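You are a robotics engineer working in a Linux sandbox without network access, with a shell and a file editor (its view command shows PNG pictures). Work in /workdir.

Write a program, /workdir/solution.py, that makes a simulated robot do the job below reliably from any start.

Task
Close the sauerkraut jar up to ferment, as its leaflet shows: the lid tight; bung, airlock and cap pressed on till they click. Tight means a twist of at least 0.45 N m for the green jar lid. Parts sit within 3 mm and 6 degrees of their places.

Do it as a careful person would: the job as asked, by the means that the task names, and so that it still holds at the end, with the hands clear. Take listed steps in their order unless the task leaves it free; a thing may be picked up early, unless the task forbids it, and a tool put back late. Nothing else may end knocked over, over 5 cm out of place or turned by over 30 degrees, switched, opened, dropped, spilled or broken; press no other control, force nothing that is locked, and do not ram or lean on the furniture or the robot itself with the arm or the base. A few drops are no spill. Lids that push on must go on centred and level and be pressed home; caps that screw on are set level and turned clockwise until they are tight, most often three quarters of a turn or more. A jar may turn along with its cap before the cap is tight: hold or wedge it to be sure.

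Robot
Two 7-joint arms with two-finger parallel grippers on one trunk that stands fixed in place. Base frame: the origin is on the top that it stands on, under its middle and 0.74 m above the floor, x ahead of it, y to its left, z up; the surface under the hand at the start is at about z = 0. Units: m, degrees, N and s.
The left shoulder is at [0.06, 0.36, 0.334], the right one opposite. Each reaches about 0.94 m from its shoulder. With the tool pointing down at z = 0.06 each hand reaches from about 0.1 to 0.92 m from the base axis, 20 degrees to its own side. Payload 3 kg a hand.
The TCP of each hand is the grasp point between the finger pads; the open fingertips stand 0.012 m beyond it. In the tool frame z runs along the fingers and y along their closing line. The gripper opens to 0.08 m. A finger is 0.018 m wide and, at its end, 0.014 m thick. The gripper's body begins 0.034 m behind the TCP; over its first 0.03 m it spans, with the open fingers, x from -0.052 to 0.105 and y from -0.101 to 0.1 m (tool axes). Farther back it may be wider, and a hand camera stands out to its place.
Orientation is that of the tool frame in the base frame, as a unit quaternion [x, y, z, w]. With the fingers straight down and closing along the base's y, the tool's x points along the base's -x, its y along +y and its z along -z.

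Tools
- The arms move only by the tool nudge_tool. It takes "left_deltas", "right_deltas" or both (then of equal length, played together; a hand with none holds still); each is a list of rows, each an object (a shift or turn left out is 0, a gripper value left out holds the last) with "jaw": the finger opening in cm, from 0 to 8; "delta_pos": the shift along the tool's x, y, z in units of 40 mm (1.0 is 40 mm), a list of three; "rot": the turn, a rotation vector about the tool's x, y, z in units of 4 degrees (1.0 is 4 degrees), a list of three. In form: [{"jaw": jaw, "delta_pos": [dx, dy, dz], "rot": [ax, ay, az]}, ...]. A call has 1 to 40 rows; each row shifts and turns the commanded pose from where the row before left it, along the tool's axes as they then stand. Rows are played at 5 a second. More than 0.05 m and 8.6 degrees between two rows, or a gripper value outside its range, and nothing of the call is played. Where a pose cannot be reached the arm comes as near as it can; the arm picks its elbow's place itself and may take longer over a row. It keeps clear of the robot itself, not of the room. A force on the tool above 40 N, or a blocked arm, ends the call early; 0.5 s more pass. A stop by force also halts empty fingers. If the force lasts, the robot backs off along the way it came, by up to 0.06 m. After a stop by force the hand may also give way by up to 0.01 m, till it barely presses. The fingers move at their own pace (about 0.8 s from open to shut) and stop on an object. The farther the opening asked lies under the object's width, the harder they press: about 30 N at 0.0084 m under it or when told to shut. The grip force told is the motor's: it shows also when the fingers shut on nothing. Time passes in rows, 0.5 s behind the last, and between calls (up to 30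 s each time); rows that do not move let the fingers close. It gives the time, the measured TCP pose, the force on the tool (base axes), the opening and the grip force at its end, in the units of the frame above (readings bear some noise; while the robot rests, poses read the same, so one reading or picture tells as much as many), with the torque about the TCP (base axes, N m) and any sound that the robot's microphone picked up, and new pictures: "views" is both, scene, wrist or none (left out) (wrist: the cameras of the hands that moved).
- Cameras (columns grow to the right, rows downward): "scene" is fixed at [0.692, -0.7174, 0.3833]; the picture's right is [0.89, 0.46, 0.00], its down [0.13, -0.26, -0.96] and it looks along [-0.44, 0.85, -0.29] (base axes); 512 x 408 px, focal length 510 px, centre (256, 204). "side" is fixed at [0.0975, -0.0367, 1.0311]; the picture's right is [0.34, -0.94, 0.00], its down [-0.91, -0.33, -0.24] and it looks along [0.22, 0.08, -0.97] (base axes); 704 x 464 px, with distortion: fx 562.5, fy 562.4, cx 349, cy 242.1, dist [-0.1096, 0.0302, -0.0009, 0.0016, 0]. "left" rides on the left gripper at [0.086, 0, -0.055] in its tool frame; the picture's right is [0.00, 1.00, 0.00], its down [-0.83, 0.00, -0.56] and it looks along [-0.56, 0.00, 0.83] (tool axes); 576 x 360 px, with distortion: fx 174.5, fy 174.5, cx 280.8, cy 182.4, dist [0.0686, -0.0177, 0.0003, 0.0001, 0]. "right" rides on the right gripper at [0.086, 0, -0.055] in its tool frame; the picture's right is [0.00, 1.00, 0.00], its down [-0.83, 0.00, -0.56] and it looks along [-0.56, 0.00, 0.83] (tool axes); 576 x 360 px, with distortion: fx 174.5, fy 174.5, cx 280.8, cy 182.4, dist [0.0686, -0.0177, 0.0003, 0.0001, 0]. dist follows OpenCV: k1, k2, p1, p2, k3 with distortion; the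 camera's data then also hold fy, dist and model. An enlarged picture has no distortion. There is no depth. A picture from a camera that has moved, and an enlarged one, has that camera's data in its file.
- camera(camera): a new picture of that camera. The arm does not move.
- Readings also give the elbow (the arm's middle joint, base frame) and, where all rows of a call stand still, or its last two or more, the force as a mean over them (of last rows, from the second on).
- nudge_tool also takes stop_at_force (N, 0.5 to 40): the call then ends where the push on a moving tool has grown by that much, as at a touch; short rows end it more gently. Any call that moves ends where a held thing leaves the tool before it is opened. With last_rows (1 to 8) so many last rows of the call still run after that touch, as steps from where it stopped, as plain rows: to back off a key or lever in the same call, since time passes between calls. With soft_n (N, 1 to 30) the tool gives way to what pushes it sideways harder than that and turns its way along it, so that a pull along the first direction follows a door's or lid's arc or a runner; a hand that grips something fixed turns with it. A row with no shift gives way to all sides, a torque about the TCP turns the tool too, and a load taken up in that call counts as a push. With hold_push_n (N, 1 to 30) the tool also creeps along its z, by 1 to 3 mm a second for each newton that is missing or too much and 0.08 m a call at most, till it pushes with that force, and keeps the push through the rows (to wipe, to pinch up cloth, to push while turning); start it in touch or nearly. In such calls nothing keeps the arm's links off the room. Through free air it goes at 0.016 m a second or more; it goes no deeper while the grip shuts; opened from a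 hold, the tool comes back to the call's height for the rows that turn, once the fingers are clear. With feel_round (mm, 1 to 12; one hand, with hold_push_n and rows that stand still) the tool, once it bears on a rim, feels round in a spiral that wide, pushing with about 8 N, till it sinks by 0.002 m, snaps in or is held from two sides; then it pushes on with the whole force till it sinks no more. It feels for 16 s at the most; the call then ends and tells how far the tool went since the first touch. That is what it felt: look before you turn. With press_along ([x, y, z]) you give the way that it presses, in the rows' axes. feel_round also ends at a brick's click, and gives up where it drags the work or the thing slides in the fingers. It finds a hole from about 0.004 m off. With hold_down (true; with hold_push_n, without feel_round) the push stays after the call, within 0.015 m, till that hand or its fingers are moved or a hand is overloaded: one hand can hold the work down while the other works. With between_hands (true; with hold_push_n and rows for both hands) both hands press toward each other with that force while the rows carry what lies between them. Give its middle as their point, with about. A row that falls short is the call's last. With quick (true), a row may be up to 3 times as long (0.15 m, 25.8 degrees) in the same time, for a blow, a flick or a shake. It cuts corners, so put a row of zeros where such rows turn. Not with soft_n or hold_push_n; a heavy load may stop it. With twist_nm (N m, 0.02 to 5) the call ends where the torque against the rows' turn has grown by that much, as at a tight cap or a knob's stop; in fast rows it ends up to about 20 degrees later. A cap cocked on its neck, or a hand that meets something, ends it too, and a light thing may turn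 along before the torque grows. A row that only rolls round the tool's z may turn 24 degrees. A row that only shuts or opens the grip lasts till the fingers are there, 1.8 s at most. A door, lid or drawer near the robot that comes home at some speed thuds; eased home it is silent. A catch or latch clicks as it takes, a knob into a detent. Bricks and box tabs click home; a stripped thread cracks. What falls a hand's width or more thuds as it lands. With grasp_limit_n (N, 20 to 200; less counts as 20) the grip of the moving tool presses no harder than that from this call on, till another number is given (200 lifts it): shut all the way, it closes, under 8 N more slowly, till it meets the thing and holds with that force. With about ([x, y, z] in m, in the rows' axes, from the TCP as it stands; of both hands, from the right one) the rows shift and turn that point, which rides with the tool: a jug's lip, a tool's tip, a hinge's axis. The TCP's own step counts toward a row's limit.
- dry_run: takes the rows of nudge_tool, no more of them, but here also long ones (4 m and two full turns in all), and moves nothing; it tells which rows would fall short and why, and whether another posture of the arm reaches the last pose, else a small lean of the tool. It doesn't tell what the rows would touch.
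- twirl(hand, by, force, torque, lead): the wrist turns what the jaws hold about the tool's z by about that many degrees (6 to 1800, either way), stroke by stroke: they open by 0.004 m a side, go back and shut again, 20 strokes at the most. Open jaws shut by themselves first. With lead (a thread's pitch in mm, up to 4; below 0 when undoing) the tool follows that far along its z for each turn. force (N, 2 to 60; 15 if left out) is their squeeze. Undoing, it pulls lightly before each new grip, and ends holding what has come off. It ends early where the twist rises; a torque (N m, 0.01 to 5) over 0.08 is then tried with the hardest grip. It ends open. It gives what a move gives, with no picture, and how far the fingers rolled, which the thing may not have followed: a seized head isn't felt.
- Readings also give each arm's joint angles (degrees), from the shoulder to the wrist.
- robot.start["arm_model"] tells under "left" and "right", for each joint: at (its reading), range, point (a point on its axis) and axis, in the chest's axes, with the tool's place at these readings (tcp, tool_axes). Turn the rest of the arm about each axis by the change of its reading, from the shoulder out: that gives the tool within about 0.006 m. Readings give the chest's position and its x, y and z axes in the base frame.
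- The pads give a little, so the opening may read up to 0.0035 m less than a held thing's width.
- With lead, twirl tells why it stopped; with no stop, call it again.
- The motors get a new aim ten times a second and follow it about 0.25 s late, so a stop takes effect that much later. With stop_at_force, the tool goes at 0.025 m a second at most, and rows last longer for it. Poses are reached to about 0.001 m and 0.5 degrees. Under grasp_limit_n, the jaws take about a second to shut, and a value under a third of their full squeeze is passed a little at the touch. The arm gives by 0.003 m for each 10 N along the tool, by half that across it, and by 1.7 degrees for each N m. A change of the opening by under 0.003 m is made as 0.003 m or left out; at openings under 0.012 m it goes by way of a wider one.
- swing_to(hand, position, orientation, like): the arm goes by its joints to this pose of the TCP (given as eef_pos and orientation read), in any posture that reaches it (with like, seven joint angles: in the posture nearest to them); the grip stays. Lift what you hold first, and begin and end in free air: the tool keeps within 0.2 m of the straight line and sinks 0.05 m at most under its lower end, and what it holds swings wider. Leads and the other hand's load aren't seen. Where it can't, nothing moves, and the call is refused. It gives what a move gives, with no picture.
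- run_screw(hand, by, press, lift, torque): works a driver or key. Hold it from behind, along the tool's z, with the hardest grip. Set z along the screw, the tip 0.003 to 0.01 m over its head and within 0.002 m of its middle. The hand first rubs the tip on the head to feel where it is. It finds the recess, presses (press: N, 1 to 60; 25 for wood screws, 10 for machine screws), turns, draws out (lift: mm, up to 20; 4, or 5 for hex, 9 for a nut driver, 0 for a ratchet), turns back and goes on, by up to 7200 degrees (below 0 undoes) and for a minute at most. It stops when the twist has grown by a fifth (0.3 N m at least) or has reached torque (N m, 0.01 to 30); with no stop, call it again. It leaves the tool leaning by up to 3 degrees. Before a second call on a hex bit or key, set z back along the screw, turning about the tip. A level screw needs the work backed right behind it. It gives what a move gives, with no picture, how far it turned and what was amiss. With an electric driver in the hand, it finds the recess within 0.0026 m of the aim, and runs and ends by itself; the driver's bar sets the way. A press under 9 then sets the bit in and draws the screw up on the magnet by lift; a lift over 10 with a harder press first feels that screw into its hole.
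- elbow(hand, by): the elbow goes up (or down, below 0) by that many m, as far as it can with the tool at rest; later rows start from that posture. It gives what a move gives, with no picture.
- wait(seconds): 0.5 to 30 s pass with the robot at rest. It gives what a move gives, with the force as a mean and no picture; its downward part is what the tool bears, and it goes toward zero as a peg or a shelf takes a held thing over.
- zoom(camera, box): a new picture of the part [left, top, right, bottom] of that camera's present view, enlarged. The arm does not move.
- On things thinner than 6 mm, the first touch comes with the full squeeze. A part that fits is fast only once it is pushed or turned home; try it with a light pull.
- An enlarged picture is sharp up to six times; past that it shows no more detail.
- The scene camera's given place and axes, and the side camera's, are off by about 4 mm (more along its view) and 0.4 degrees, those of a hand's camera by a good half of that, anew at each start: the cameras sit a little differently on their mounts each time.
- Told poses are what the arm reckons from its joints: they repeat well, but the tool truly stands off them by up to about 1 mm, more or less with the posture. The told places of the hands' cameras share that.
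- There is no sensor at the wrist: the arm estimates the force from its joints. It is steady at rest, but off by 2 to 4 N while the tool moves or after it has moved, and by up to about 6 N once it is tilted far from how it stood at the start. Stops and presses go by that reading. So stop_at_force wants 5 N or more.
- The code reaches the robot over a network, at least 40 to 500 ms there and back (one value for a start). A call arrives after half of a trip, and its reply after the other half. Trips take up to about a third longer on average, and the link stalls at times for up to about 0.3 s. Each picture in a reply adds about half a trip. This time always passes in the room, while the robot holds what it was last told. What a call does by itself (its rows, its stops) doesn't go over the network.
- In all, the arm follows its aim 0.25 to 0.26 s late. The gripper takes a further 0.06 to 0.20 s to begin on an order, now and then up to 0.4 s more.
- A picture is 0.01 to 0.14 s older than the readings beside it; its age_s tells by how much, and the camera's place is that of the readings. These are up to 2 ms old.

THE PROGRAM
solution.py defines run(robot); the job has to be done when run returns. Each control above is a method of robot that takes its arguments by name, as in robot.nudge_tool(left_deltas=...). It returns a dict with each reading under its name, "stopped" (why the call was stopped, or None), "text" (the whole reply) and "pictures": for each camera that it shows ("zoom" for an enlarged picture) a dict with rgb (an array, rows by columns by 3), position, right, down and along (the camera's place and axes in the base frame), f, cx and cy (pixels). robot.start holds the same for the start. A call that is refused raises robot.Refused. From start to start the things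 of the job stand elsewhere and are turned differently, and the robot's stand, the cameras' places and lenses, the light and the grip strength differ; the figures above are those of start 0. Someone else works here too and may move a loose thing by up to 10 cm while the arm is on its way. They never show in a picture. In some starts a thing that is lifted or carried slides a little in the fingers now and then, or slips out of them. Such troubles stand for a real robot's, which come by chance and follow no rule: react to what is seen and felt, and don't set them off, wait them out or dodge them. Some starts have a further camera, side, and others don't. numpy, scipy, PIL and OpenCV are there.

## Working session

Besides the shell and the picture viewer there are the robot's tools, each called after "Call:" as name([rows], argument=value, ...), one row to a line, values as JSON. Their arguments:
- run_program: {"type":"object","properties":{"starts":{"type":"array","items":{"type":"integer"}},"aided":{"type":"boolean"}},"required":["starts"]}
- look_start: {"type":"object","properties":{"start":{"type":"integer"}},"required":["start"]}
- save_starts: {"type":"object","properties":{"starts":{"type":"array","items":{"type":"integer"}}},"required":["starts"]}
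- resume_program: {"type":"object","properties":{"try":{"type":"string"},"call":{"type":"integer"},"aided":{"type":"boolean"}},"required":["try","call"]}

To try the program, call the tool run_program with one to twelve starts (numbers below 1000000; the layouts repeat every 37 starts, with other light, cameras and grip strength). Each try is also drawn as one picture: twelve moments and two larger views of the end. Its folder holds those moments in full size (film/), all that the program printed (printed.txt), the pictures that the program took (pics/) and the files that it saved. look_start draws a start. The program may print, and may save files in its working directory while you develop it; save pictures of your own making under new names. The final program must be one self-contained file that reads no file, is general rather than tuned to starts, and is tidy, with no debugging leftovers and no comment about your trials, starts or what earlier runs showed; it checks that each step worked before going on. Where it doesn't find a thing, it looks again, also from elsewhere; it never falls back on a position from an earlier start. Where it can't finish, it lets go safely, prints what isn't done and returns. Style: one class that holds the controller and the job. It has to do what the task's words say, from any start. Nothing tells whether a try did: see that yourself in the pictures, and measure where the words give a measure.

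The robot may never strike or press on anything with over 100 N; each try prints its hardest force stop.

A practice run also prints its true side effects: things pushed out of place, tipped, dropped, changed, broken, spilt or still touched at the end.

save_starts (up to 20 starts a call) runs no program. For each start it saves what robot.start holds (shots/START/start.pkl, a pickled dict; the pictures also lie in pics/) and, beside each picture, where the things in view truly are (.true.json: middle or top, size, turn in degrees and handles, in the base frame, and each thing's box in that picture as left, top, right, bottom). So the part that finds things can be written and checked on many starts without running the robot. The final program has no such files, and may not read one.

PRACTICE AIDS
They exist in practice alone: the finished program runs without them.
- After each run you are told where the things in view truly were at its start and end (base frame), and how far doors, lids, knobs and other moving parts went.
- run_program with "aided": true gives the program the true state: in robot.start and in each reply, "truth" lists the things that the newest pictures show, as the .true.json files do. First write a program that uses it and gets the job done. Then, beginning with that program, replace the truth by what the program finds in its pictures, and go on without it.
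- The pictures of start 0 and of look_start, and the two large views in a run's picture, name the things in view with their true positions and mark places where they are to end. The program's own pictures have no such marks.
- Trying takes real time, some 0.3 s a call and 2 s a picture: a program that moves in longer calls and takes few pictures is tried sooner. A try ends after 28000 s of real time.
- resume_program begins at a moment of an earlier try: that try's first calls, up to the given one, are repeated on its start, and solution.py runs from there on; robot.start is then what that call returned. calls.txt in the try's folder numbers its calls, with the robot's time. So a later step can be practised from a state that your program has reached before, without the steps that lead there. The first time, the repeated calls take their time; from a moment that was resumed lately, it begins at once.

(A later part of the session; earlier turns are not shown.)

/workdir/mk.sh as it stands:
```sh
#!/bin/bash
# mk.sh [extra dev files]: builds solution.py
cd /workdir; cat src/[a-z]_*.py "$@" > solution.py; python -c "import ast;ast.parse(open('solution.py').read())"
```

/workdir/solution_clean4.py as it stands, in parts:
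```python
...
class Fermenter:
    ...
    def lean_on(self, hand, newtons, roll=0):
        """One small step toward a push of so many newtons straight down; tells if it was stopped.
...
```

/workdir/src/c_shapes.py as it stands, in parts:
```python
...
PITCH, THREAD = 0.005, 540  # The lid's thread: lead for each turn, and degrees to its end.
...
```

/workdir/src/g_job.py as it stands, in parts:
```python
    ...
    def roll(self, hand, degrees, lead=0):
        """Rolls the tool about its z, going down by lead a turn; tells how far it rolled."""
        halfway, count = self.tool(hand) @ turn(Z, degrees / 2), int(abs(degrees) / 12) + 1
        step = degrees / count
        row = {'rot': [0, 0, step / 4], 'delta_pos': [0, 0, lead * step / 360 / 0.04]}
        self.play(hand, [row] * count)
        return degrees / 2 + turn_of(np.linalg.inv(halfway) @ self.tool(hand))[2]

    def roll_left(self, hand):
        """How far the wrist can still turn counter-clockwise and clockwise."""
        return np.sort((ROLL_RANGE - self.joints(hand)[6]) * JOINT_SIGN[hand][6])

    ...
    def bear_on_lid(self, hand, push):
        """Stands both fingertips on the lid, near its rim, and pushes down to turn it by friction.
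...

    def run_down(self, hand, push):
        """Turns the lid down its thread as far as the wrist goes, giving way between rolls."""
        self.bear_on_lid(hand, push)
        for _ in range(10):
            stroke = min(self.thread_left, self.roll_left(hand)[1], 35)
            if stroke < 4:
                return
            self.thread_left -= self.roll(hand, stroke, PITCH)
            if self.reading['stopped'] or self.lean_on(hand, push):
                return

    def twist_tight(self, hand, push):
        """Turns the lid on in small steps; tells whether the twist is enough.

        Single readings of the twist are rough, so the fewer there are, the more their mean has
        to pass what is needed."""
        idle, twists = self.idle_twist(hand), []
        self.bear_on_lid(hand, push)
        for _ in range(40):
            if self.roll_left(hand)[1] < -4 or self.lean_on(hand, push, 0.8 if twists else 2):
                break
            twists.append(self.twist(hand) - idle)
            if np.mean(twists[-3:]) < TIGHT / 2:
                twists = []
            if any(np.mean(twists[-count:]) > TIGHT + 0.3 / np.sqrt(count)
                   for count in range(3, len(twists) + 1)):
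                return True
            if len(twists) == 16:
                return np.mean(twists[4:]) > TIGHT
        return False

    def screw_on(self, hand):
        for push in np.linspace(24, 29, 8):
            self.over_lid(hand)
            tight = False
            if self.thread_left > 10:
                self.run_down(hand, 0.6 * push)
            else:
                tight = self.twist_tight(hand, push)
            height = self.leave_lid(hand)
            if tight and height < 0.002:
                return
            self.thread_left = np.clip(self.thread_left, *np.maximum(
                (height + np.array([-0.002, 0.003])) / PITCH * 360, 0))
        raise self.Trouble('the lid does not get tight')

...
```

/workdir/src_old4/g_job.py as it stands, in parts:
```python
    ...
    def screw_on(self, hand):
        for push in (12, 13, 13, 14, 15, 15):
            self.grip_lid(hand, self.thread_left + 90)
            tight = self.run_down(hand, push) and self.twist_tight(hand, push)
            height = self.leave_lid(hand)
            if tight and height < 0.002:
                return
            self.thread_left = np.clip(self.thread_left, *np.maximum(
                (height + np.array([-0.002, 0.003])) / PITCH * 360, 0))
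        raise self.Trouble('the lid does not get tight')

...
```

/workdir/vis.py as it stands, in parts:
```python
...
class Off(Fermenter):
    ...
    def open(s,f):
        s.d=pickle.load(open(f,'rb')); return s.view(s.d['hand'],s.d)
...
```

```bash
cd /workdir && cat src/a_head.py src/e_move.py && cat dev/log.py && cat lg sm
```

```text
"""Closes a sauerkraut jar up to ferment, in the order that its leaflet shows.

The things are found with the hand cameras, by fitting their known shapes to the edges in the
pictures. Grips and arm postures are chosen against a model of all that stands on the table.
Poses are 4 x 4 matrices in the base frame; a part's z axis points up when it is in its place.
Lengths are in metres, except in the tables of shapes (mm); angles are in degrees.
"""
from types import SimpleNamespace

import cv2
import numpy as np
from scipy.sparse.csgraph import dijkstra
from scipy.spatial import ConvexHull
from scipy.spatial.distance import cdist
from scipy.spatial.transform import Rotation

X, Y, Z = np.eye(3)


def unit(vector):
    return vector / (np.linalg.norm(vector, axis=-1, keepdims=True) + 1e-12)


def shift(offset):
    """The pose, or stack of poses, that shifts by offset."""
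    offset = np.asarray(offset, float)
    pose = np.tile(np.eye(4), offset.shape[:-1] + (1, 1))
    pose[..., :3, 3] = offset
    return pose


def turn(axis, degrees):
    """The pose, or stack of poses, that turns about axis."""
    vector = np.radians(np.asarray(degrees, float))[..., None] * axis
    pose = shift(np.zeros_like(vector))
    pose[..., :3, :3] = Rotation.from_rotvec(vector.reshape(-1, 3)).as_matrix().reshape(
        vector.shape + (3,))
    return pose


def turn_of(pose):
    """A pose's rotation vector in degrees."""
    return Rotation.from_matrix(pose[..., :3, :3]).as_rotvec(degrees=True)


def angle_between(first, second):
    return np.degrees(np.arccos(np.clip((unit(first) * unit(second)).sum(-1), -1, 1)))


def swivel(first, second):
    """The smallest turn that takes one direction to another."""
    return turn(unit(np.cross(first, second) + 1e-9 * X), angle_between(first, second))


def carry(pose, points):
    """Points given in a pose's frame, in the frame that the pose is given in."""
    return points @ np.swapaxes(pose[..., :3, :3], -1, -2) + pose[..., None, :3, 3]


def local(pose, points):
    return (points - pose[:3, 3]) @ np.linalg.inv(pose[:3, :3]).T


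def grid(*values):
    """All combinations of the values, as one flat array for each."""
    return [column.ravel() for column in np.meshgrid(*values, indexing='ij')]


def beads(start, end, count):
    """A row of spheres (x, y, z, radius) in mm."""
    return list(np.linspace(start, end, count))


class Fermenter:
    """The controller and the job."""

    class Trouble(Exception):
        """A step did not work."""

    def __init__(self, robot):
        self.robot = robot
        self.reading = robot.start
        self.lens = dict(robot.start['pictures'])
        self.camera = {hand: CAMERA for hand in HANDS}
        self.wood = {}
        self.poses = {}
        self.stack = []
        self.load = None
        self.hand = None
        self.shunned = {hand: [] for hand in HANDS}
        self.unseen_height = 0.27
        self.settled = True
        self.clicked = False
        self.thread_left = THREAD
        self.random = np.random.default_rng(0)

    # ----- Readings and plain moves -----

    def call(self, control, **arguments):
        self.reading = getattr(self.robot, control)(**arguments)
        self.settled = control == 'wait'
        self.clicked |= any(sound in self.reading['text'] for sound in ('snap', 'click'))
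        if self.load and not self.holds(self.load.hand, self.load.width):
            self.lose_load()
        return self.reading

    def holds(self, hand, width):
        """Whether the fingers press on something of about this width."""
        return (-0.012 < self.opening(hand) - width < 0.003 and self.opening(hand) > 0.003
                and self.reading[f'{hand}_grip_force'] > 3)

    def lose_load(self):
        """Notes that the load has fallen: onto its seat if it hung over it, else onto the table."""
        name, pose = self.load.name, self.placed()[self.load.name]
        if self.off_seat(name)[0] < 0.01:
            self.poses[name] = self.seat(name, STEPS[name].loose)
            self.stack.append(name)
        else:
            self.poses[name] = shift(Z * (BOARD / 2 - underside(name, pose))) @ pose
        self.load = None
        raise self.Trouble(f'the {name} has slipped out of the fingers')

    def tool(self, hand):
        pose = shift(self.reading[f'{hand}_eef_pos'])
        pose[:3, :3] = Rotation.from_quat(self.reading[f'{hand}_orientation']).as_matrix()
        return pose

    def joints(self, hand):
        return np.array(self.reading[f'{hand}_joint angles'])

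    def opening(self, hand):
        return self.reading[f'{hand}_opening']

    def force(self, hand):
        return np.array(self.reading[f'{hand}_ft_force'])

    def twist(self, hand):
        return self.reading[f'{hand}_torque'][2]

    def play(self, hand, rows, **options):
        """Plays rows till their end or a stop; tells whether they were stopped."""
        for first in range(0, len(rows), 40):
            if self.call('nudge_tool', **{f'{hand}_deltas': rows[first:first + 40]},
                         **options)['stopped']:
                return True
        return False

    def rows_to(self, hand, target, step):
        way = np.linalg.inv(self.tool(hand)) @ target
        offset, rotation = way[:3, 3], turn_of(way)
        count = int(max(np.linalg.norm(offset) / step, np.linalg.norm(rotation) / 6)) + 1
        turns = Rotation.from_rotvec(np.outer(np.arange(count), rotation / count), degrees=True)
        return [{'delta_pos': part.tolist(), 'rot': (rotation / count / 4).tolist()}
                for part in turns.inv().apply(offset / count / 0.04)]

    def glide(self, hand, target, step=0.015, **options):
        """Moves the tool along a straight line; tells whether it was stopped."""
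        return self.play(hand, self.rows_to(hand, target, step), **options)

    def set_jaws(self, hand, opening, grip=FULL_GRIP):
        rows = [{'jaw': float(np.clip(opening * 100, 0, 8))}]
        if self.play(hand, rows, grasp_limit_n=grip):
            self.play(hand, rows)

    def lift(self, hand, height):
        self.glide(hand, shift(way_out(self.tool(hand)) * height) @ self.tool(hand))

    def lean_on(self, hand, newtons, roll=0):
        """One small step toward a push of so many newtons straight down; tells if it was stopped.

        The arm sags outward under the load, which would tip the jar. So the step leans toward
        the shoulder, and gives way to what pushes it sideways. A roll follows the lid's thread."""
        force, tool = self.force(hand), self.tool(hand)
        inward = unit((SHOULDER[hand] - tool[:3, 3]) * [1, 1, 0])
        depth = np.clip((newtons - force[2]) * 0.00015, -0.003, 0.0025)
        step = depth * (0.2 * inward - Z) + force * [0.00006, 0.00006, 0] - PITCH * roll / 360 * Z
        row = {'delta_pos': (step @ tool[:3, :3] / 0.08).tolist(), 'rot': [0, 0, roll / 8]}
        return self.play(hand, [row, row])

    def bear_on(self, hand, newtons):
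        """Pushes down in small steps till the push is that hard, or something clicks home."""
        for _ in range(20):
            if self.clicked or self.force(hand)[2] > newtons - 2 or self.lean_on(hand, newtons):
                return

    def lift_off(self, hand):
        """Ends a push the way that it came, so that the jar is not drawn sideways, and lifts."""
        for _ in range(8):
            if self.force(hand)[2] < 7 or self.lean_on(hand, 0):
                break
        self.glide(hand, shift(Z * 0.008) @ self.tool(hand), 0.003)
        self.lift(hand, 0.04)
        self.set_jaws(hand, 0.08)

    # ----- Room to move in -----

    def gap(self, points, skip=()):
        """How far points are from the table and the things on it."""
        gap = points[..., 2] - self.unseen_height
        low = points[..., 2] < 0.4
        nearest, points = gap[low], points[low]
        for name, pose in self.poses.items():
            if name not in skip:
                nearest = np.minimum(nearest, distance(SHAPES[name], local(pose, points)))
        gap[low] = nearest
        return gap

    def hand_room(self, tools, opening, skip=()):
        spheres = hand_spheres(opening)
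        return (self.gap(carry(tools, spheres[:, :3]), skip) - spheres[:, 3]).min(-1)

    def arm_room(self, hand, frames, other_joints=None, leeway=0):
        """How far an arm keeps from the things, the rest of the robot, its column and its shoulder.

        A swing has to keep well away from the arm's own column; straight moves have some leeway."""
        def between(middles, radii, spheres):
            gaps = cdist(middles.reshape(-1, 3), spheres[:, :3]) - spheres[:, 3]
            return (gaps.min(1).reshape(len(middles), -1) - radii).min(1)

        middles, radii = arm_spheres(frames)
        other = OTHER[hand]
        if other_joints is None:
            other_joints = self.joints(other)
        other_frames = arm_frames(other, other_joints)
        other_middles, other_radii = arm_spheres(other_frames)
        fingers = hand_spheres(self.opening(other))[:-len(PALM)]
        others = np.vstack([MAST, COLUMN + [*SHOULDER[other], 0]]
                           + [np.c_[points, other_radii] for points in other_middles]
                           + [np.c_[carry(tool, fingers[:, :3]), fingers[:, 3]]
                              for tool in other_frames[:, 7]])
        limbs = slice(3, -len(PALM))
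        bulges = carry(frames[:, 1], BULGES)
        shoulder = np.linalg.norm(bulges[:, :, None] - middles[:, None, 7:], axis=-1)
        return np.array([
            (self.gap(middles[:, limbs]) - radii[limbs]).min(1),
            between(middles, radii, others),
            between(middles[:, 3:], radii[3:], COLUMN + [*SHOULDER[hand], -leeway]),
            (shoulder - BULGE_RADIUS + leeway - radii[7:]).min((1, 2))])

    def travel_room(self, hand, joints):
        """For each posture, the rooms of the arm, of the hand and of what it holds."""
        frames = arm_frames(hand, joints)
        rooms = [*self.arm_room(hand, frames), frames[:, 7, 2, 3] - 0.06,
                 self.hand_room(frames[:, 7], self.opening(hand))]
        if self.load and self.load.hand == hand:
            rings = ring(*SHAPES[self.load.name].profile.T)
            points = carry(frames[:, 7] @ self.load.pose, rings.reshape(-1, 3))
            rooms.append(self.gap(points).min(-1))
        return np.transpose(rooms)

    def best_posture(self, hand, tracks, costs, other_joints=None):
        """The cheapest of the tracks of tool poses that the arm can follow, clear of everything.

        Gives its cost, its index and the posture at its first pose."""
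        index = np.flatnonzero(np.isfinite(costs))
        last_joint = np.arange(JOINT_LOW[6] + 9, JOINT_HIGH[6] - 6, 6.0)
        first = arm_postures(hand, tracks[index, :1], last_joint).reshape(-1, 7)
        index = np.repeat(index, 4 * len(last_joint))
        costs = costs[index] + np.nan_to_num(np.abs(first - self.joints(hand)).max(1)) / 150
        costs += sum(3 * (np.abs(first - joints).max(1) < 25) for joints in self.shunned[hand])
        ranks = costs + strain(first)
        order = np.argsort(ranks)[:np.isfinite(ranks).sum()]
        for begin in range(0, min(len(order), 1500), 150):
            tried = order[begin:begin + 150]
            joints, worst = first[tried], 0
            for tools, leeway in zip(np.swapaxes(tracks[index[tried]], 0, 1), (0, 0.03)):
                joints, miss = follow(hand, joints, tools)
                room = self.arm_room(hand, arm_frames(hand, joints), other_joints, leeway).min(0)
                here = (strain(joints) + (np.abs(joints - first[tried]).max(1) / 60) ** 2
                        + 0.008 / (np.abs(room) + 0.004))
                worst = np.maximum(worst, np.where((room > 0) & (miss < 0.001), here, np.inf))
            totals = costs[tried] + worst
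            if np.isfinite(totals).any():
                best = tried[totals.argmin()]
                return totals.min(), index[best], first[best]
        raise self.Trouble(f'the {hand} arm has no posture for this')

    def route(self, hand, goal):
        """Postures between which the arm can swing clear of everything, the goal last.

        A room that is scant at one end may stay so near that end; the others have to be kept."""
        def spare(postures):
            margins = at_ends + 0.0002 * cdist(postures, [start, goal])[..., None]
            return (self.travel_room(hand, postures) - np.minimum(margins.min(1), 0.012)).min(1)

        start = self.joints(hand)
        at_ends = self.travel_room(hand, np.array([start, goal])) - 0.003
        stops = np.linspace(start, goal, 5)
        tools = shift(np.outer([0.04, 0.1, 0.2], Z))[:, None] @ arm_frames(hand, stops)[:, 7]
        raised = arm_postures(hand, tools, stops[:, 6])
        raised = np.vstack([raised[np.abs(raised - stops[:, None]).max(-1) < 70],
                            stops - [0, 20, 0, 0, 0, 0, 0]])
        for spread in (8, 20, 40, 30) if at_ends[1].min() > -0.003 else ():
            loose = np.repeat(np.vstack([stops, raised]), 3, 0)
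            nodes = np.vstack([raised, loose + self.random.normal(0, spread, loose.shape)])
            nodes = nodes[((nodes > JOINT_LOW + 4) & (nodes < JOINT_HIGH - 8)).all(1)]
            nodes = np.vstack([start, goal, nodes[spare(nodes) > 0.01]])
            lengths, free = cdist(nodes, nodes) + 30, set()
            for _ in range(150):
                before = dijkstra(lengths, indices=0, return_predecessors=True)[1]
                if before[1] < 0:
                    break
                path = [1]
                while path[0]:
                    path.insert(0, before[path[0]])
                for leg in sorted(set(zip(path, path[1:])) - free):
                    ends = nodes[list(leg)]
                    steps = np.linspace(*ends, int(np.ptp(ends, axis=0).max() / 2) + 2)
                    if spare(steps).min() < 0:
                        lengths[leg] = lengths[leg[::-1]] = 0
                        break
                    free.add(leg)
                else:
                    return nodes[path[1:]]
        self.shunned[hand].append(goal)
        raise self.Trouble(f'the {hand} arm has no free way')

    def swing(self, hand, goal):
        """Goes to a posture by the joints, in shorter legs where a long one is refused.

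        No leg takes the tool far, or the robot might choose a way of its own for it."""
        stops, stride = list(self.route(hand, goal)), 70
        for _ in range(60):
            way = stops[0] - self.joints(hand)
            path = arm_frames(hand, np.linspace(self.joints(hand), stops[0], 9))[:, 7, :3, 3]
            length = np.linalg.norm(np.diff(path, axis=0), axis=1).sum()
            legs = int(max(np.abs(way).max() / stride, length / 0.45)) + 1
            joints = self.joints(hand) + way / legs
            tool = arm_frames(hand, joints)[0, 7]
            try:
                self.call('swing_to', hand=hand, position=tool[:3, 3].tolist(),
                          orientation=Rotation.from_matrix(tool[:3, :3]).as_quat().tolist(),
                          like=joints.tolist())
            except self.robot.Refused:
                stride = np.abs(way / legs).max() / 2.2
                if stride < 4:
                    break
                continue
            if self.reading['stopped']:
                raise self.Trouble(self.reading['stopped'])
            there = np.allclose(self.tool(hand), arm_frames(hand, stops[0])[0, 7], atol=0.02)
            stops, stride = stops[legs == 1 or there:], min(1.5 * stride, 70)
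            if not stops:
                return
        self.shunned[hand].append(goal)
        raise self.Trouble(f'the {hand} arm does not swing there')

    def park(self, hand):
        if np.abs(self.joints(hand) - PARKED).max() > 10:
            self.swing(hand, PARKED)

    # ----- Pictures -----

    def eye(self, hand):
        return self.tool(hand) @ self.camera[hand]

    def picture(self, hand, middle, radius):
        """An enlarged picture of what lies within radius of a point."""
        if not self.settled:
            self.call('wait', seconds=0.5)
        lens, eye = self.lens[hand], self.eye(hand)
        size = np.array(lens['rgb'].shape[1::-1])
        points = local(eye, middle) + radius * np.array([X, -X, Y, -Y, Z, -Z])
        flat = np.clip(points[:, :2] / np.maximum(points[:, 2:], 0.01), -1.5, 1.5)
        bend = np.polyval([*lens['dist'][1::-1], 1], np.minimum((flat ** 2).sum(1), 2))
        pixels = np.clip(lens['f'] * flat * bend[:, None] + [lens['cx'], lens['cy']], 0, size)
        half = size / 2 * np.clip((np.ptp(pixels, axis=0) / size).max(), 1 / 6, 1)
        centre = np.clip((pixels.min(0) + pixels.max(0)) / 2, half, size - half)
        box = [int(round(value)) for value in (*(centre - half), *(centre + half))]
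        shot = self.robot.zoom(camera=hand, box=box)['pictures']['zoom']
        return self.view(hand, shot)

    def stand_back(self, hand, middle, span, heights, headings, slants=(5, 22, 38), skip=()):
        """Brings a camera to where it has a free view of a point from about this far."""
        heading, height, slant, far = grid(headings, heights, slants, (1, 1.3))
        sights = (shift(middle) @ turn(Z, heading) @ turn(Y, height - 90)
                  @ shift(np.outer(far * span, Z)))
        tools = sights @ POINTING_DOWN @ turn(Y, slant) @ shift(-CAMERA[:3, 3])
        line = middle + np.linspace(0.1, 0.8, 12)[:, None] * (sights[:, None, :3, 3] - middle)
        hidden = np.clip(1 - self.gap(line, skip).min(1) / 0.02, 0, 3)
        free = self.hand_room(tools, self.opening(hand)) > 0.02
        costs = np.where(free, 2 * hidden + 3 * far, np.inf)
        self.park(OTHER[hand])
        self.swing(hand, self.best_posture(hand, tools[:, None], costs)[2])



# ---------------- development wrapper ----------------
import pickle,time,sys,traceback
NAMES={'jar':'sauerkraut jar','guard':'cabbage guard','weight':'stoneware weight','seal':'jar seal','lid':'green jar lid','bung':'rubber bung','body':'airlock body','bell':'airlock bell','cap':'airlock cap','large board':'jar parts board','small board':'airlock board','leaflet':'fermenting jar leaflet'}
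np.set_printoptions(precision=1,suppress=True,linewidth=200)
class Proxy:
    def __init__(p,robot): p.r=robot; p.n=0; p.start=robot.start; p.Refused=robot.Refused; p.truth={}; p.off=np.zeros(2); p.note(robot.start)
    def note(p,r):
        for t in r.get('truth') or []:
            o=p.truth.get(t['name']); p.truth[t['name']]=t
            if o and np.linalg.norm(np.subtract(o['centre'],t['centre']))>0.004 and 's' in p.__dict__:
                k=[k for k in NAMES if NAMES[k]==t['name']][0]
                if not (p.s.load and p.s.load.name==k) and not (k in STEPS and o['centre'][2]>0.1): p.s.log('!! MOVED',k,o['centre'],o['tilt'],'->',t['centre'],t['tilt'])
        if 's' in p.__dict__ and 'guard' in p.s.stack and r.get('truth') and NAMES['guard'] in p.truth:
            o=np.round(np.subtract(p.truth[NAMES['guard']]['centre'],p.truth[NAMES['jar']]['centre'])[:2]*1000)
            if np.abs(o-p.off).max()>1.5: p.off=o; p.s.log('!! GUARD',o)
    def __getattr__(p,k):
        def f(**a):
            try: r=getattr(p.r,k)(**a)
            except p.Refused as e: p.s.log('   refused',k,a.get('hand'),np.array(a.get('like',0)),str(e)[:130]); raise
            p.n+=1; p.note(r); return r
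        return f
STATE=('hand','thread_left','clicked','camera','wood','poses','stack','load','unseen_height')
class Dev(Fermenter):
    def __init__(s,robot):
        Fermenter.__init__(s,Proxy(robot)); s.nv=0; s.troubles=[]; s.g=open('swings.txt','w'); s.robot.s=s; s.f=open('log.txt','w')
    def log(s,*a): print('[%d %.0f]'%(s.robot.n,s.reading['clock']),*a,file=s.f,flush=True)
    def mark(s,t): s.log('*',t)
    def state(s): return pickle.loads(pickle.dumps({k:getattr(s,k) for k in STATE}))
    def snap(s,tag):
        pickle.dump(dict(s.state(),reading={k:v for k,v in s.reading.items() if k!='pictures'},lens={h:{k:v for k,v in s.lens[h].items()} for h in HANDS}),open('s%03d_%s.pkl'%(s.robot.n,tag),'wb'))
    def call(s,control,**a):
        r=Fermenter.call(s,control,**a)
        if control=='swing_to': print(s.robot.n,a['hand'],np.array(a['like']),s.joints(a['hand']),file=s.g,flush=True)
        h=a.get('hand') or ('left' if 'left_deltas' in a else 'right')
        extra=[l[:260] for l in r['text'].split('\n') if l.strip() and not l.startswith(('clock','stops so far','head pan','left_','right_','chest','left joints','right joints','stopped'))]
        if r['stopped'] or extra or 'hold_push_n' in a: s.log('  ',control,h,{k:v for k,v in a.items() if 'deltas' not in k and k not in('position','orientation','like')},(r['stopped'] or '')[:70],extra,'F',s.force(h),'T',r[h+'_torque'],'at',s.tool(h)[:3,3]*1000,*((s.opening(h),r[h+'_grip_force']) if 'left the' in (r['stopped'] or '') else ()))
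        return r
    def view(s,hand,shot):
        v=Fermenter.view(s,hand,shot); v.n=s.nv
        v.d=dict(shot,hand=hand,tool=s.tool(hand),opening=s.opening(hand),joints={h:s.joints(h) for h in HANDS},truth=dict(s.robot.truth),state=s.state())
        pickle.dump(v.d,open('v%03d.pkl'%s.nv,'wb')); s.nv+=1
        return v
    def best_fit(s,view,name,guesses,slack):
        t0=time.process_time(); r=p,sup,fill=Fermenter.best_fit(s,view,name,guesses,slack); ok=sup>(sys._getframe(1).f_locals['enough'] or 0.72-fill/5)
        by=sys._getframe(2).f_code.co_name
        view.d.update(name=name,guesses=guesses,slack=slack,result=p if ok else None,by=by); pickle.dump(view.d,open('v%03d.pkl'%view.n,'wb'))
        c=carry(p,SHAPES[name].middle[None]*(0.5/0.65 if name=='body' else 1))[0]; t=s.robot.truth.get(NAMES.get(name))
        if SHAPES[name].table is None: c=p[:3,3]; t=t and dict(t,centre=[*t['centre'][:2],0])
        s.log('v%d'%view.n,by,name,'OK' if ok else 'NO','sup %.2f fill %.2f'%(sup,fill),'at',c*1000,'tilt %.1f'%angle_between(p[:3,2],Z),*(('err',(c-t['centre'])*1000,t['tilt']) if t else ()),'%.1fs'%(time.process_time()-t0))
        return r
    def take(s,name,grip,tries):
        s.snap('take_'+name); s.log('take',name,grip.hand,'tcp',grip.pose[:3,3]*1000,'tilt %d'%round(np.degrees(np.arctan2(-grip.pose[2,0],-grip.pose[2,2]))),'open',grip.opening,grip.joints)
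        Fermenter.take(s,name,grip,tries); s.log('held',s.opening(grip.hand),s.reading[grip.hand+'_grip_force'])
    def set_jaws(s,hand,o,*a):
        Fermenter.set_jaws(s,hand,o,*a)
        if o==0: s.log('  shut',s.opening(hand),s.reading[hand+'_grip_force'])
    def check_load(s):
        old=s.load.pose; Fermenter.check_load(s); m=SHAPES[s.load.name].middle[None]
        s.log('  in hand moved',(carry(s.load.pose,m)-carry(old,m))[0]*1000,turn_of(swivel(old[:3,2],s.load.pose[:3,2])))
    def let_go(s):
        s.log('* let go',np.array(s.off_seat(s.load.name))*[1000,1000,1]); Fermenter.let_go(s)
    def seen_on_seat(s,hand,name):
        r=Fermenter.seen_on_seat(s,hand,name); s.log('* off seat',name,r,np.array(s.off_seat(name))*[1000,1000,1]); return r
    def centre(s,hand,name):
        s.log('* centre',name,*s.bell(name)); n=s.robot.n; Fermenter.centre(s,hand,name)
        if n!=s.robot.n: s.log('* centred',name,*s.bell(name))
    def bell(s,k):
        T=s.robot.truth; h=SHAPES[k].height; o=(carry(s.poses[k],Z[None]*h)[0]-s.seat(k,h)[:3,3])*1000
        return (o,'true',np.subtract(T[NAMES[k]]['centre'],T[NAMES['body' if k=='bell' else 'jar']]['centre'])[:2]*1000,T[NAMES[k]]['tilt']) if T else (o,)
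    def roll(s,hand,d,lead=0):
        r=Fermenter.roll(s,hand,d,lead)
        if lead: s.twist(hand)
        return r
    def run_down(s,hand,push):
        s.tw=[]; Fermenter.run_down(s,hand,push); s.log('* run down',round(s.thread_left),' '.join(s.tw),s.yaws())
    def idle_twist(s,hand):
        s.tw=[]; s.idle=Fermenter.idle_twist(s,hand); s.log('* TWIST idle %.2f'%s.idle,[t.split('/')[0] for t in s.tw],s.joints(hand)); s.tw=[]; return s.idle
    def screw_on(s,hand):
        Fermenter.screw_on(s,hand)
    def bear_on(s,hand,n):
        Fermenter.bear_on(s,hand,n)
        if sys._getframe(1).f_code.co_name=='press': k=s.stack[-1]; s.log('* press',s.force(hand),'%.1f'%(1000*(s.tool(hand)[2,3]-0.012-SHAPES[k].height-s.seat(k)[2,3])))
    def twist(s,hand):
        t=Fermenter.twist(s,hand); s.tw.append('%d/%d/%d'%(round(t*100),s.force(hand)[2],np.hypot(*s.force(hand)[:2]))); return t
    def yaws(s):
        if not s.robot.truth: return ''
        s.robot.camera(camera='scene'); T=s.robot.truth; return 'jar %d rel %d'%(T[NAMES['jar']]['yaw'],(T[NAMES['jar']]['yaw']-T[NAMES['lid']]['yaw'])%360)
    def bear_on_lid(s,hand,push):
        s.log('* bear on lid',round(s.thread_left),s.yaws()); z=s.poses['lid'][2,3]+LID_TOUCH; Fermenter.bear_on_lid(s,hand,push); s.log('* borne %.1f'%(1000*(s.tool(hand)[2,3]-z)),s.force(hand))
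    def twist_tight(s,hand,push):
        s.tw=[]; r=Fermenter.twist_tight(s,hand,push); s.log('* TWIST',r,len(s.tw),' '.join(s.tw[-18:]),'z %.1f'%(s.tool(hand)[2,3]*1000),s.yaws()); return r
    def peek(s,hand):
        tool=s.tool(hand); top=s.poses['lid'][:3,3]+0.037*Z
        s.glide(hand,shift(top+0.075*Z-s.eye(hand)[:3,3]+0.03*Z)@tool); s.glide(hand,shift(top+0.075*Z-s.eye(hand)[:3,3])@s.tool(hand),0.008)
        v=s.picture(hand,top-0.02*Z,0.014); g=s.poses['jar']@shift(Z*.08)
        lid,sup0=fit_edges(v,lambda p:s.edges(v,'lid',p),s.poses['lid'],Z*.03,np.array([.002,.002,.001,.2,.2,.2]),(14,7,3)); old=s.poses['lid']; s.poses['lid']=lid
        p,sup=max((fit_edges(v,lambda p:s.edges(v,'guard',p),shift(o)@g,Z*.033,np.array([.004,.004,.0005,.2,.2,.2]),(14,7,3)) for o in np.transpose(grid([-.002,0,.002],[-.002,0,.002],[0]))),key=lambda r:r[1].mean())
        s.poses['lid']=old; T=s.robot.truth
        s.log('* PEEK v%d'%v.n,(carry(p,Z[None]*.033)[0]-carry(lid,Z[None]*.03)[0])[:2]*1000,'%.2f %.2f'%(sup.mean(),sup0.mean()),T and np.subtract(T[NAMES['guard']]['centre'],T[NAMES['jar']]['centre'])[:2]*1000)
        s.lift(hand,0.03); s.glide(hand,tool)
    def lay_anew(s,name):
        s.log('* LAY ANEW',name); Fermenter.lay_anew(s,name)
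    def drag(s,name):
        s.log('* LAY drag',name); Fermenter.drag(s,name)
    def add(s,name):
        s.snap('add_'+name); s.log('=== add',name)
        try: Fermenter.add(s,name)
        except Exception as e:
            s.log('* TROUBLE',repr(e)[:200],'' if isinstance(e,s.Trouble) else traceback.format_exc()[-600:]); s.troubles.append(str(e)[:60]); raise
        final(s,[k for k in ('guard','weight',name) if k in s.stack],False)
def run(robot):
    s=Dev(robot)
    try: MAIN(s)
    except Exception as e:
        s.log(traceback.format_exc()[-500:]); s.snap('fail'); print('FAILED',repr(e))
    final(s); print(s.troubles)
def final(s,names=STEPS,pic=True):
    if not s.robot.truth: return
    if pic: s.robot.camera(camera='scene')
    T=s.robot.truth; j=np.array(T[NAMES['jar']]['centre'])
    s.log('FINAL' if pic else 'now',' '.join('%s %s t%d'%(k,np.int32(np.round((T[NAMES[k]]['centre']-j*[1,1,0])*1000)),T[NAMES[k]]['tilt']) for k in dict.fromkeys(names) if NAMES[k] in T))
def MAIN(s): s.run()
#!/bin/bash
# lg [run prefix] : prints a log compactly
d=$(ls -d /workdir/runs/${1:-}* | tail -1); [ -d /workdir/runs/$1 ] && d=/workdir/runs/$1; echo $d; grep -v ' search ' $d/log.txt | sed 's/nudge_tool//; s/.press_along[^]]*]//; s/ hand): the force on the tool changed.*mu[ch ]* / F /; s/(left\|(right//; s/ \[\] / /' | cut -c1-${2:-250}
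#!/bin/bash
# sm RUN : short summary of each start of a run
for d in /workdir/runs/$1_*; do echo "## $(basename $d)"; grep -E "TROUBLE|refused|MOVED|PEEK|TWIST|FINAL|LAY|centred|passed its limit|left the|Error|run down False" $d/log.txt | sed 's/nudge_tool//' | cut -c1-${2:-210}; done
```

```bash
cd /workdir && grep -n "THREAD\|PITCH\|TIGHT\|LID_" src/b_arm.py src/c_shapes.py src/d_see.py; ls runs | tail -30; grep -E "run down|bear on lid|TWIST" runs/103_start1/log.txt | cut -c1-250
```

```text
src/c_shapes.py:138:LID_JAWS = 0.072  # The opening with which the fingertips stand on the lid,
src/c_shapes.py:139:LID_TOUCH = 0.0325  # and the height of the TCP over the lid's foot when they do.
src/c_shapes.py:140:PITCH, THREAD = 0.005, 540  # The lid's thread: lead for each turn, and degrees to its end.
src/c_shapes.py:141:TIGHT = 0.45  # The twist, in N m, at which the lid is tight.
106_start10
106_start195
106_start47
107_start195
108_start195
109_start195
110_start195
111_start195
112_start195
113_start1
114_start1
115_start1
116_start1
117_start1
118_start1
119_start1
120_start1
121_start1
122_start1
123_start1
124_start1
125_start1
126_start1
127_start1
128_start1
129_start1
130_start1
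131_start1
132_start1
133_start1
[173 224] * bear on lid 516 jar 57 rel 148
[197 249] * run down 207 3/12/1 -12/13/1 -13/16/3 -19/11/1 -11/14/0 -10/14/1 14/15/0 7/15/3 -2/14/0 jar 57 rel 97
[214 270] * bear on lid 207 jar 57 rel 97
[232 289] * run down 0 -12/13/0 7/13/0 4/13/2 43/15/3 6/18/3 0/14/0 jar 26 rel 267
[253 308] * TWIST idle -0.04 ['-4', '-5', '-2', '-3', '-12', '-2', '-5', '1'] [ 47.5 -10.2   6.1 159.8   2.3  30.3  -6.5]
[254 308] * bear on lid 0 jar 26 rel 267
```

```bash
cd /workdir && cp -r src src_clean4 2>/dev/null; python - <<'E'
p='src/g_job.py'; s=open(p).read()
old=s[s.index('    def run_down(self'):s.index('    def twist_tight(self')]
new='''    def run_down(self, hand, push):
        """Turns the lid down its thread as far as the wrist goes, giving way between rolls.

        Where it may drag on the seal, small steps under the full push keep the jar still."""
        self.bear_on_lid(hand, push if self.thread_left < SEAL_DRAG else 0.6 * push)
        for _ in range(50):
            stroke = min(self.thread_left, self.roll_left(hand)[1], 35)
            if stroke < 4:
                return
            if self.thread_left < SEAL_DRAG:
                self.thread_left -= 6
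                stopped = self.lean_on(hand, push, 6)
            else:
                self.thread_left -= self.roll(hand, stroke, PITCH)
                stopped = self.reading['stopped'] or self.lean_on(hand, 0.6 * push)
            if stopped:
                return

'''
s=s.replace(old,new).replace("self.run_down(hand, 0.6 * push)","self.run_down(hand, push)")
open(p,'w').write(s)
p='src/c_shapes.py'; s=open(p).read()
s=s.replace("TIGHT = 0.45  #","SEAL_DRAG = 220  # How many degrees before that end the lid may begin to drag on the seal.\nTIGHT = 0.45  #")
open(p,'w').write(s)
E
sed -n 132,146p src/c_shapes.py; ./mk.sh dev/log.py; awk 'length>100' src/*.py | wc -l
```

```text
    'bell': fitting('body', 30, 19, [(0, 21, 0, 35)], LIGHT_GRIP),
    'cap': fitting('body', 66, 1.5, [(0, 42, 0, 13)], LIGHT_GRIP, 12),
}
SPINS = turn(Z, np.arange(0, 360, 15))
BLIND = 0.35  # With the tool's x raised more than this, its camera does not see a seat below.
DROP = 0.015  # How far over the table a part that is laid down is lined up.
LID_JAWS = 0.072  # The opening with which the fingertips stand on the lid,
LID_TOUCH = 0.0325  # and the height of the TCP over the lid's foot when they do.
PITCH, THREAD = 0.005, 540  # The lid's thread: lead for each turn, and degrees to its end.
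SEAL_DRAG = 220  # How many degrees before that end the lid may begin to drag on the seal.
TIGHT = 0.45  # The twist, in N m, at which the lid is tight.
# Spots over which a hand takes its wide pictures, till all things are found.
LOOKOUTS = [('right', 0.38, -0.15), ('left', 0.34, 0.28), ('right', 0.3, 0.05),
            ('right', 0.3, -0.42), ('left', 0.3, 0.52), ('right', 0.55, -0.38),
            ('left', 0.55, 0.45), ('left', 0.45, 0), ('left', 0.14, 0.22), ('right', 0.14, -0.22)]
0
```

Call:
run_program(starts=[195,1,137,138,139,140,141,142], aided=true)

```text
start 195: the program ran to its end; ended at 705 s after 468 calls; force stops 1, the hardest at 40 N; side effects: none; picture: runs/134_start195/film.png
truly, at the start (base frame, m): sauerkraut jar middle [0.302, -0.108, 0.059], turned 122.0 degrees; cabbage guard middle [0.274, 0.188, 0.027], turned -91.0 degrees; stoneware weight middle [0.296, 0.304, 0.015], turned 160.0 degrees; jar seal middle [0.462, 0.195, 0.015], turned 179.0 degrees; airlock bell middle [0.43, -0.249, 0.027], turned -164.0 degrees; green jar lid middle [0.335, 0.061, 0.028], turned -117.0 degrees; rubber bung middle [0.348, -0.221, 0.022], turned -123.0 degrees; airlock body middle [0.373, -0.368, 0.026], turned -130.0 degrees; airlock cap middle [0.297, -0.313, 0.016], turned 88.0 degrees; fermenting jar leaflet middle [0.59, -0.167, 0.133], turned -93.0 degrees; airlock board middle [0.355, -0.29, 0.017], turned -90.0 degrees
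truly, at the end (base frame, m): sauerkraut jar middle [0.303, -0.109, 0.059], turned 121.0 degrees; cabbage guard middle [0.303, -0.109, 0.097], turned 86.0 degrees; stoneware weight middle [0.304, -0.109, 0.098], turned 148.0 degrees; jar seal middle [0.304, -0.109, 0.117], turned 155.0 degrees; airlock bell middle [0.304, -0.109, 0.182], turned -162.0 degrees; green jar lid middle [0.303, -0.109, 0.123], turned 26.0 degrees; rubber bung middle [0.303, -0.109, 0.141], turned -112.0 degrees; airlock body middle [0.303, -0.109, 0.172], turned -10.0 degrees; airlock cap middle [0.303, -0.109, 0.207], turned 46.0 degrees
[]

start 1: the program ran to its end; ended at 584 s after 474 calls; force stops 0; side effects: none; picture: runs/134_start1/film.png
truly, at the start (base frame, m): sauerkraut jar middle [0.284, 0.055, 0.059], turned 57.0 degrees; cabbage guard middle [0.196, 0.396, 0.027], turned 123.0 degrees; stoneware weight middle [0.227, 0.227, 0.024], turned -106.0 degrees; jar seal middle [0.318, 0.462, 0.011], turned -14.0 degrees; airlock bell middle [0.264, -0.099, 0.027], turned -46.0 degrees; green jar lid middle [0.369, 0.242, 0.028], turned -88.0 degrees; rubber bung middle [0.394, -0.231, 0.013], turned 81.0 degrees; airlock body middle [0.361, -0.117, 0.027], turned -62.0 degrees; airlock cap middle [0.221, -0.205, 0.013], turned 57.0 degrees; fermenting jar leaflet middle [0.566, 0.097, 0.133], turned -93.0 degrees; airlock board middle [0.305, -0.14, 0.017], turned -90.0 degrees
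truly, at the end (base frame, m): sauerkraut jar middle [0.285, 0.055, 0.059], turned 57.0 degrees; cabbage guard middle [0.284, 0.054, 0.097], turned 82.0 degrees; stoneware weight middle [0.285, 0.054, 0.098], turned -98.0 degrees; jar seal middle [0.285, 0.055, 0.117], turned -49.0 degrees; airlock bell middle [0.285, 0.055, 0.182], turned -14.0 degrees; green jar lid middle [0.285, 0.055, 0.123], turned 57.0 degrees; rubber bung middle [0.285, 0.055, 0.141], turned 123.0 degrees; airlock body middle [0.285, 0.055, 0.172], turned -80.0 degrees; airlock cap middle [0.285, 0.055, 0.207], turned 14.0 degrees
[]

start 137: the program ran to its end; ended at 740 s after 502 calls; force stops 0; side effects: none; picture: runs/134_start137/film.png
truly, at the start (base frame, m): sauerkraut jar middle [0.406, -0.017, 0.059], turned -177.0 degrees; cabbage guard middle [0.261, 0.362, 0.027], turned -168.0 degrees; stoneware weight middle [0.284, 0.217, 0.024], turned -18.0 degrees; jar seal middle [0.442, 0.337, 0.015], turned -24.0 degrees; airlock bell middle [0.416, -0.138, 0.027], turned 177.0 degrees; green jar lid middle [0.434, 0.194, 0.028], turned -93.0 degrees; rubber bung middle [0.346, -0.169, 0.022], turned 153.0 degrees; airlock body middle [0.434, -0.267, 0.027], turned 80.0 degrees; airlock cap middle [0.339, -0.26, 0.016], turned -110.0 degrees; fermenting jar leaflet middle [0.639, -0.036, 0.133], turned -90.0 degrees; airlock board middle [0.371, -0.189, 0.017], turned -97.0 degrees; jar parts board middle [0.377, 0.258, 0.005], turned -93.0 degrees
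truly, at the end (base frame, m): sauerkraut jar middle [0.407, -0.018, 0.059], turned 179.0 degrees; cabbage guard middle [0.407, -0.018, 0.097], turned -173.0 degrees; stoneware weight middle [0.407, -0.017, 0.098], turned 174.0 degrees; jar seal middle [0.407, -0.019, 0.117], turned -72.0 degrees; airlock bell middle [0.406, -0.018, 0.182], turned -168.0 degrees; green jar lid middle [0.407, -0.018, 0.123], turned 42.0 degrees; rubber bung middle [0.407, -0.018, 0.141], turned -164.0 degrees; airlock body middle [0.407, -0.018, 0.172], turned 152.0 degrees; airlock cap middle [0.407, -0.018, 0.207], turned 19.0 degrees
[]

start 138: the program ran to its end; ended at 661 s after 478 calls; force stops 0; side effects: none; picture: runs/134_start138/film.png
truly, at the start (base frame, m): sauerkraut jar middle [0.302, 0.001, 0.059], turned 166.0 degrees; cabbage guard middle [0.411, 0.411, 0.018], turned 116.0 degrees; stoneware weight middle [0.295, 0.221, 0.024], turned -23.0 degrees; jar seal middle [0.43, 0.29, 0.015], turned -90.0 degrees; airlock bell middle [0.262, -0.267, 0.018], turned -177.0 degrees; green jar lid middle [0.43, 0.165, 0.028], turned -90.0 degrees; rubber bung middle [0.375, -0.151, 0.022], turned 45.0 degrees; airlock body middle [0.456, -0.127, 0.021], turned -23.0 degrees; airlock cap middle [0.282, -0.193, 0.016], turned 21.0 degrees; fermenting jar leaflet middle [0.628, -0.005, 0.133], turned -93.0 degrees; jar parts board middle [0.37, 0.225, 0.005], turned -90.0 degrees; airlock board middle [0.355, -0.19, 0.017], turned -90.0 degrees
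truly, at the end (base frame, m): sauerkraut jar middle [0.304, 0.001, 0.059], turned 165.0 degrees; cabbage guard middle [0.304, 0.0, 0.097], turned 77.0 degrees; stoneware weight middle [0.304, 0.0, 0.098], turned 139.0 degrees; jar seal middle [0.305, 0.0, 0.117], turned -166.0 degrees; airlock bell middle [0.303, 0.001, 0.182], turned 157.0 degrees; green jar lid middle [0.304, 0.001, 0.123], turned 70.0 degrees; rubber bung middle [0.304, 0.001, 0.141], turned 70.0 degrees; airlock body middle [0.304, 0.001, 0.172], turned -41.0 degrees; airlock cap middle [0.304, 0.001, 0.207], turned 156.0 degrees
[]

start 139: the program ran to its end; ended at 694 s after 520 calls; force stops 0; side effects: none; picture: runs/134_start139/film.png
truly, at the start (base frame, m): sauerkraut jar middle [0.274, -0.04, 0.059], turned -107.0 degrees; cabbage guard middle [0.227, 0.305, 0.027], turned 159.0 degrees; stoneware weight middle [0.148, 0.152, 0.024], turned -10.0 degrees; jar seal middle [0.366, 0.311, 0.014], turned -8.0 degrees; airlock bell middle [0.346, -0.238, 0.018], turned 86.0 degrees; green jar lid middle [0.274, 0.158, 0.028], turned 20.0 degrees; rubber bung middle [0.347, -0.329, 0.013], turned 99.0 degrees; airlock body middle [0.316, -0.118, 0.018], turned 79.0 degrees; airlock cap middle [0.162, -0.16, 0.014], turned 157.0 degrees; fermenting jar leaflet middle [0.527, -0.042, 0.133], turned -90.0 degrees; airlock board middle [0.233, -0.235, 0.017], turned -99.0 degrees
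truly, at the end (base frame, m): sauerkraut jar middle [0.274, -0.041, 0.059], turned -108.0 degrees; cabbage guard middle [0.273, -0.041, 0.097], turned -177.0 degrees; stoneware weight middle [0.274, -0.042, 0.098], turned -26.0 degrees; jar seal middle [0.274, -0.042, 0.117], turned -50.0 degrees; airlock bell middle [0.275, -0.041, 0.182], turned -39.0 degrees; green jar lid middle [0.274, -0.041, 0.123], turned -168.0 degrees; rubber bung middle [0.274, -0.041, 0.141], turned 50.0 degrees; airlock body middle [0.274, -0.041, 0.172], turned -121.0 degrees; airlock cap middle [0.275, -0.041, 0.207], turned 176.0 degrees
[]

start 140: the program ran to its end; ended at 746 s after 502 calls; force stops 0; side effects: none; picture: runs/134_start140/film.png
truly, at the start (base frame, m): sauerkraut jar middle [0.349, 0.097, 0.059], turned -14.0 degrees; cabbage guard middle [0.292, 0.472, 0.023], turned 81.0 degrees; stoneware weight middle [0.252, 0.349, 0.024], turned -16.0 degrees; jar seal middle [0.487, 0.458, 0.011], turned -8.0 degrees; airlock bell middle [0.271, 0.015, 0.01], turned 21.0 degrees; green jar lid middle [0.425, 0.314, 0.028], turned 160.0 degrees; rubber bung middle [0.298, -0.079, 0.022], turned 150.0 degrees; airlock body middle [0.416, -0.168, 0.026], turned -51.0 degrees; airlock cap middle [0.275, -0.158, 0.013], turned 52.0 degrees; fermenting jar leaflet middle [0.63, 0.172, 0.133], turned -93.0 degrees; jar parts board middle [0.37, 0.325, 0.005], turned -90.0 degrees; airlock board middle [0.355, -0.09, 0.017], turned -90.0 degrees
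truly, at the end (base frame, m): sauerkraut jar middle [0.35, 0.097, 0.059], turned -15.0 degrees; cabbage guard middle [0.349, 0.097, 0.097], turned 133.0 degrees; stoneware weight middle [0.349, 0.096, 0.098], turned -92.0 degrees; jar seal middle [0.35, 0.097, 0.117], turned -107.0 degrees; airlock bell middle [0.349, 0.097, 0.182], turned 142.0 degrees; green jar lid middle [0.35, 0.097, 0.123], turned -79.0 degrees; rubber bung middle [0.35, 0.097, 0.141], turned 166.0 degrees; airlock body middle [0.35, 0.097, 0.172], turned -40.0 degrees; airlock cap middle [0.35, 0.097, 0.207], turned -37.0 degrees
[]

start 141: the program ran to its end; ended at 786 s after 512 calls; force stops 0; side effects: none; picture: runs/134_start141/film.png
truly, at the start (base frame, m): sauerkraut jar middle [0.333, 0.046, 0.059], turned -77.0 degrees; cabbage guard middle [0.24, 0.314, 0.025], turned -92.0 degrees; stoneware weight middle [0.312, 0.212, 0.024], turned -88.0 degrees; jar seal middle [0.499, 0.4, 0.011], turned -63.0 degrees; airlock bell middle [0.383, -0.03, 0.01], turned 4.0 degrees; green jar lid middle [0.437, 0.217, 0.028], turned -88.0 degrees; rubber bung middle [0.319, -0.14, 0.022], turned 52.0 degrees; airlock body middle [0.385, -0.342, 0.018], turned 86.0 degrees; airlock cap middle [0.283, -0.225, 0.012], turned -40.0 degrees; fermenting jar leaflet middle [0.633, 0.053, 0.133], turned -88.0 degrees
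truly, at the end (base frame, m): sauerkraut jar middle [0.332, 0.045, 0.059], turned -80.0 degrees; cabbage guard middle [0.332, 0.045, 0.097], turned -84.0 degrees; stoneware weight middle [0.332, 0.045, 0.098], turned 107.0 degrees; jar seal middle [0.332, 0.044, 0.117], turned -135.0 degrees; airlock bell middle [0.332, 0.044, 0.182], turned 87.0 degrees; green jar lid middle [0.332, 0.045, 0.123], turned 26.0 degrees; rubber bung middle [0.332, 0.045, 0.141], turned 101.0 degrees; airlock body middle [0.332, 0.045, 0.172], turned -34.0 degrees; airlock cap middle [0.332, 0.045, 0.207], turned -90.0 degrees
[]

start 142: the program ran to its end; ended at 868 s after 522 calls; force stops 0; side effects: none; picture: runs/134_start142/film.png
truly, at the start (base frame, m): sauerkraut jar middle [0.286, 0.112, 0.059], turned -82.0 degrees; cabbage guard middle [0.238, 0.432, 0.027], turned -64.0 degrees; stoneware weight middle [0.27, 0.324, 0.024], turned -81.0 degrees; jar seal middle [0.362, 0.462, 0.015], turned -97.0 degrees; airlock bell middle [0.402, -0.211, 0.01], turned -147.0 degrees; green jar lid middle [0.397, 0.302, 0.028], turned 7.0 degrees; rubber bung middle [0.32, -0.1, 0.022], turned -121.0 degrees; airlock body middle [0.309, 0.041, 0.018], turned -114.0 degrees; airlock cap middle [0.361, -0.024, 0.013], turned 134.0 degrees; fermenting jar leaflet middle [0.578, 0.079, 0.133], turned -89.0 degrees; jar parts board middle [0.306, 0.344, 0.005], turned -84.0 degrees; airlock board middle [0.32, -0.109, 0.017], turned -96.0 degrees
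truly, at the end (base frame, m): sauerkraut jar middle [0.287, 0.112, 0.059], turned -83.0 degrees; cabbage guard middle [0.287, 0.111, 0.097], turned -102.0 degrees; stoneware weight middle [0.287, 0.112, 0.098], turned -79.0 degrees; jar seal middle [0.287, 0.111, 0.117], turned -121.0 degrees; airlock bell middle [0.286, 0.112, 0.182], turned 15.0 degrees; green jar lid middle [0.287, 0.112, 0.123], turned 140.0 degrees; rubber bung middle [0.287, 0.112, 0.142], turned -89.0 degrees; airlock body middle [0.287, 0.112, 0.172], turned 60.0 degrees; airlock cap middle [0.287, 0.112, 0.207], turned 160.0 degrees
['the fingers did not close on the bung', 'the bell has slipped out of the fingers']
```

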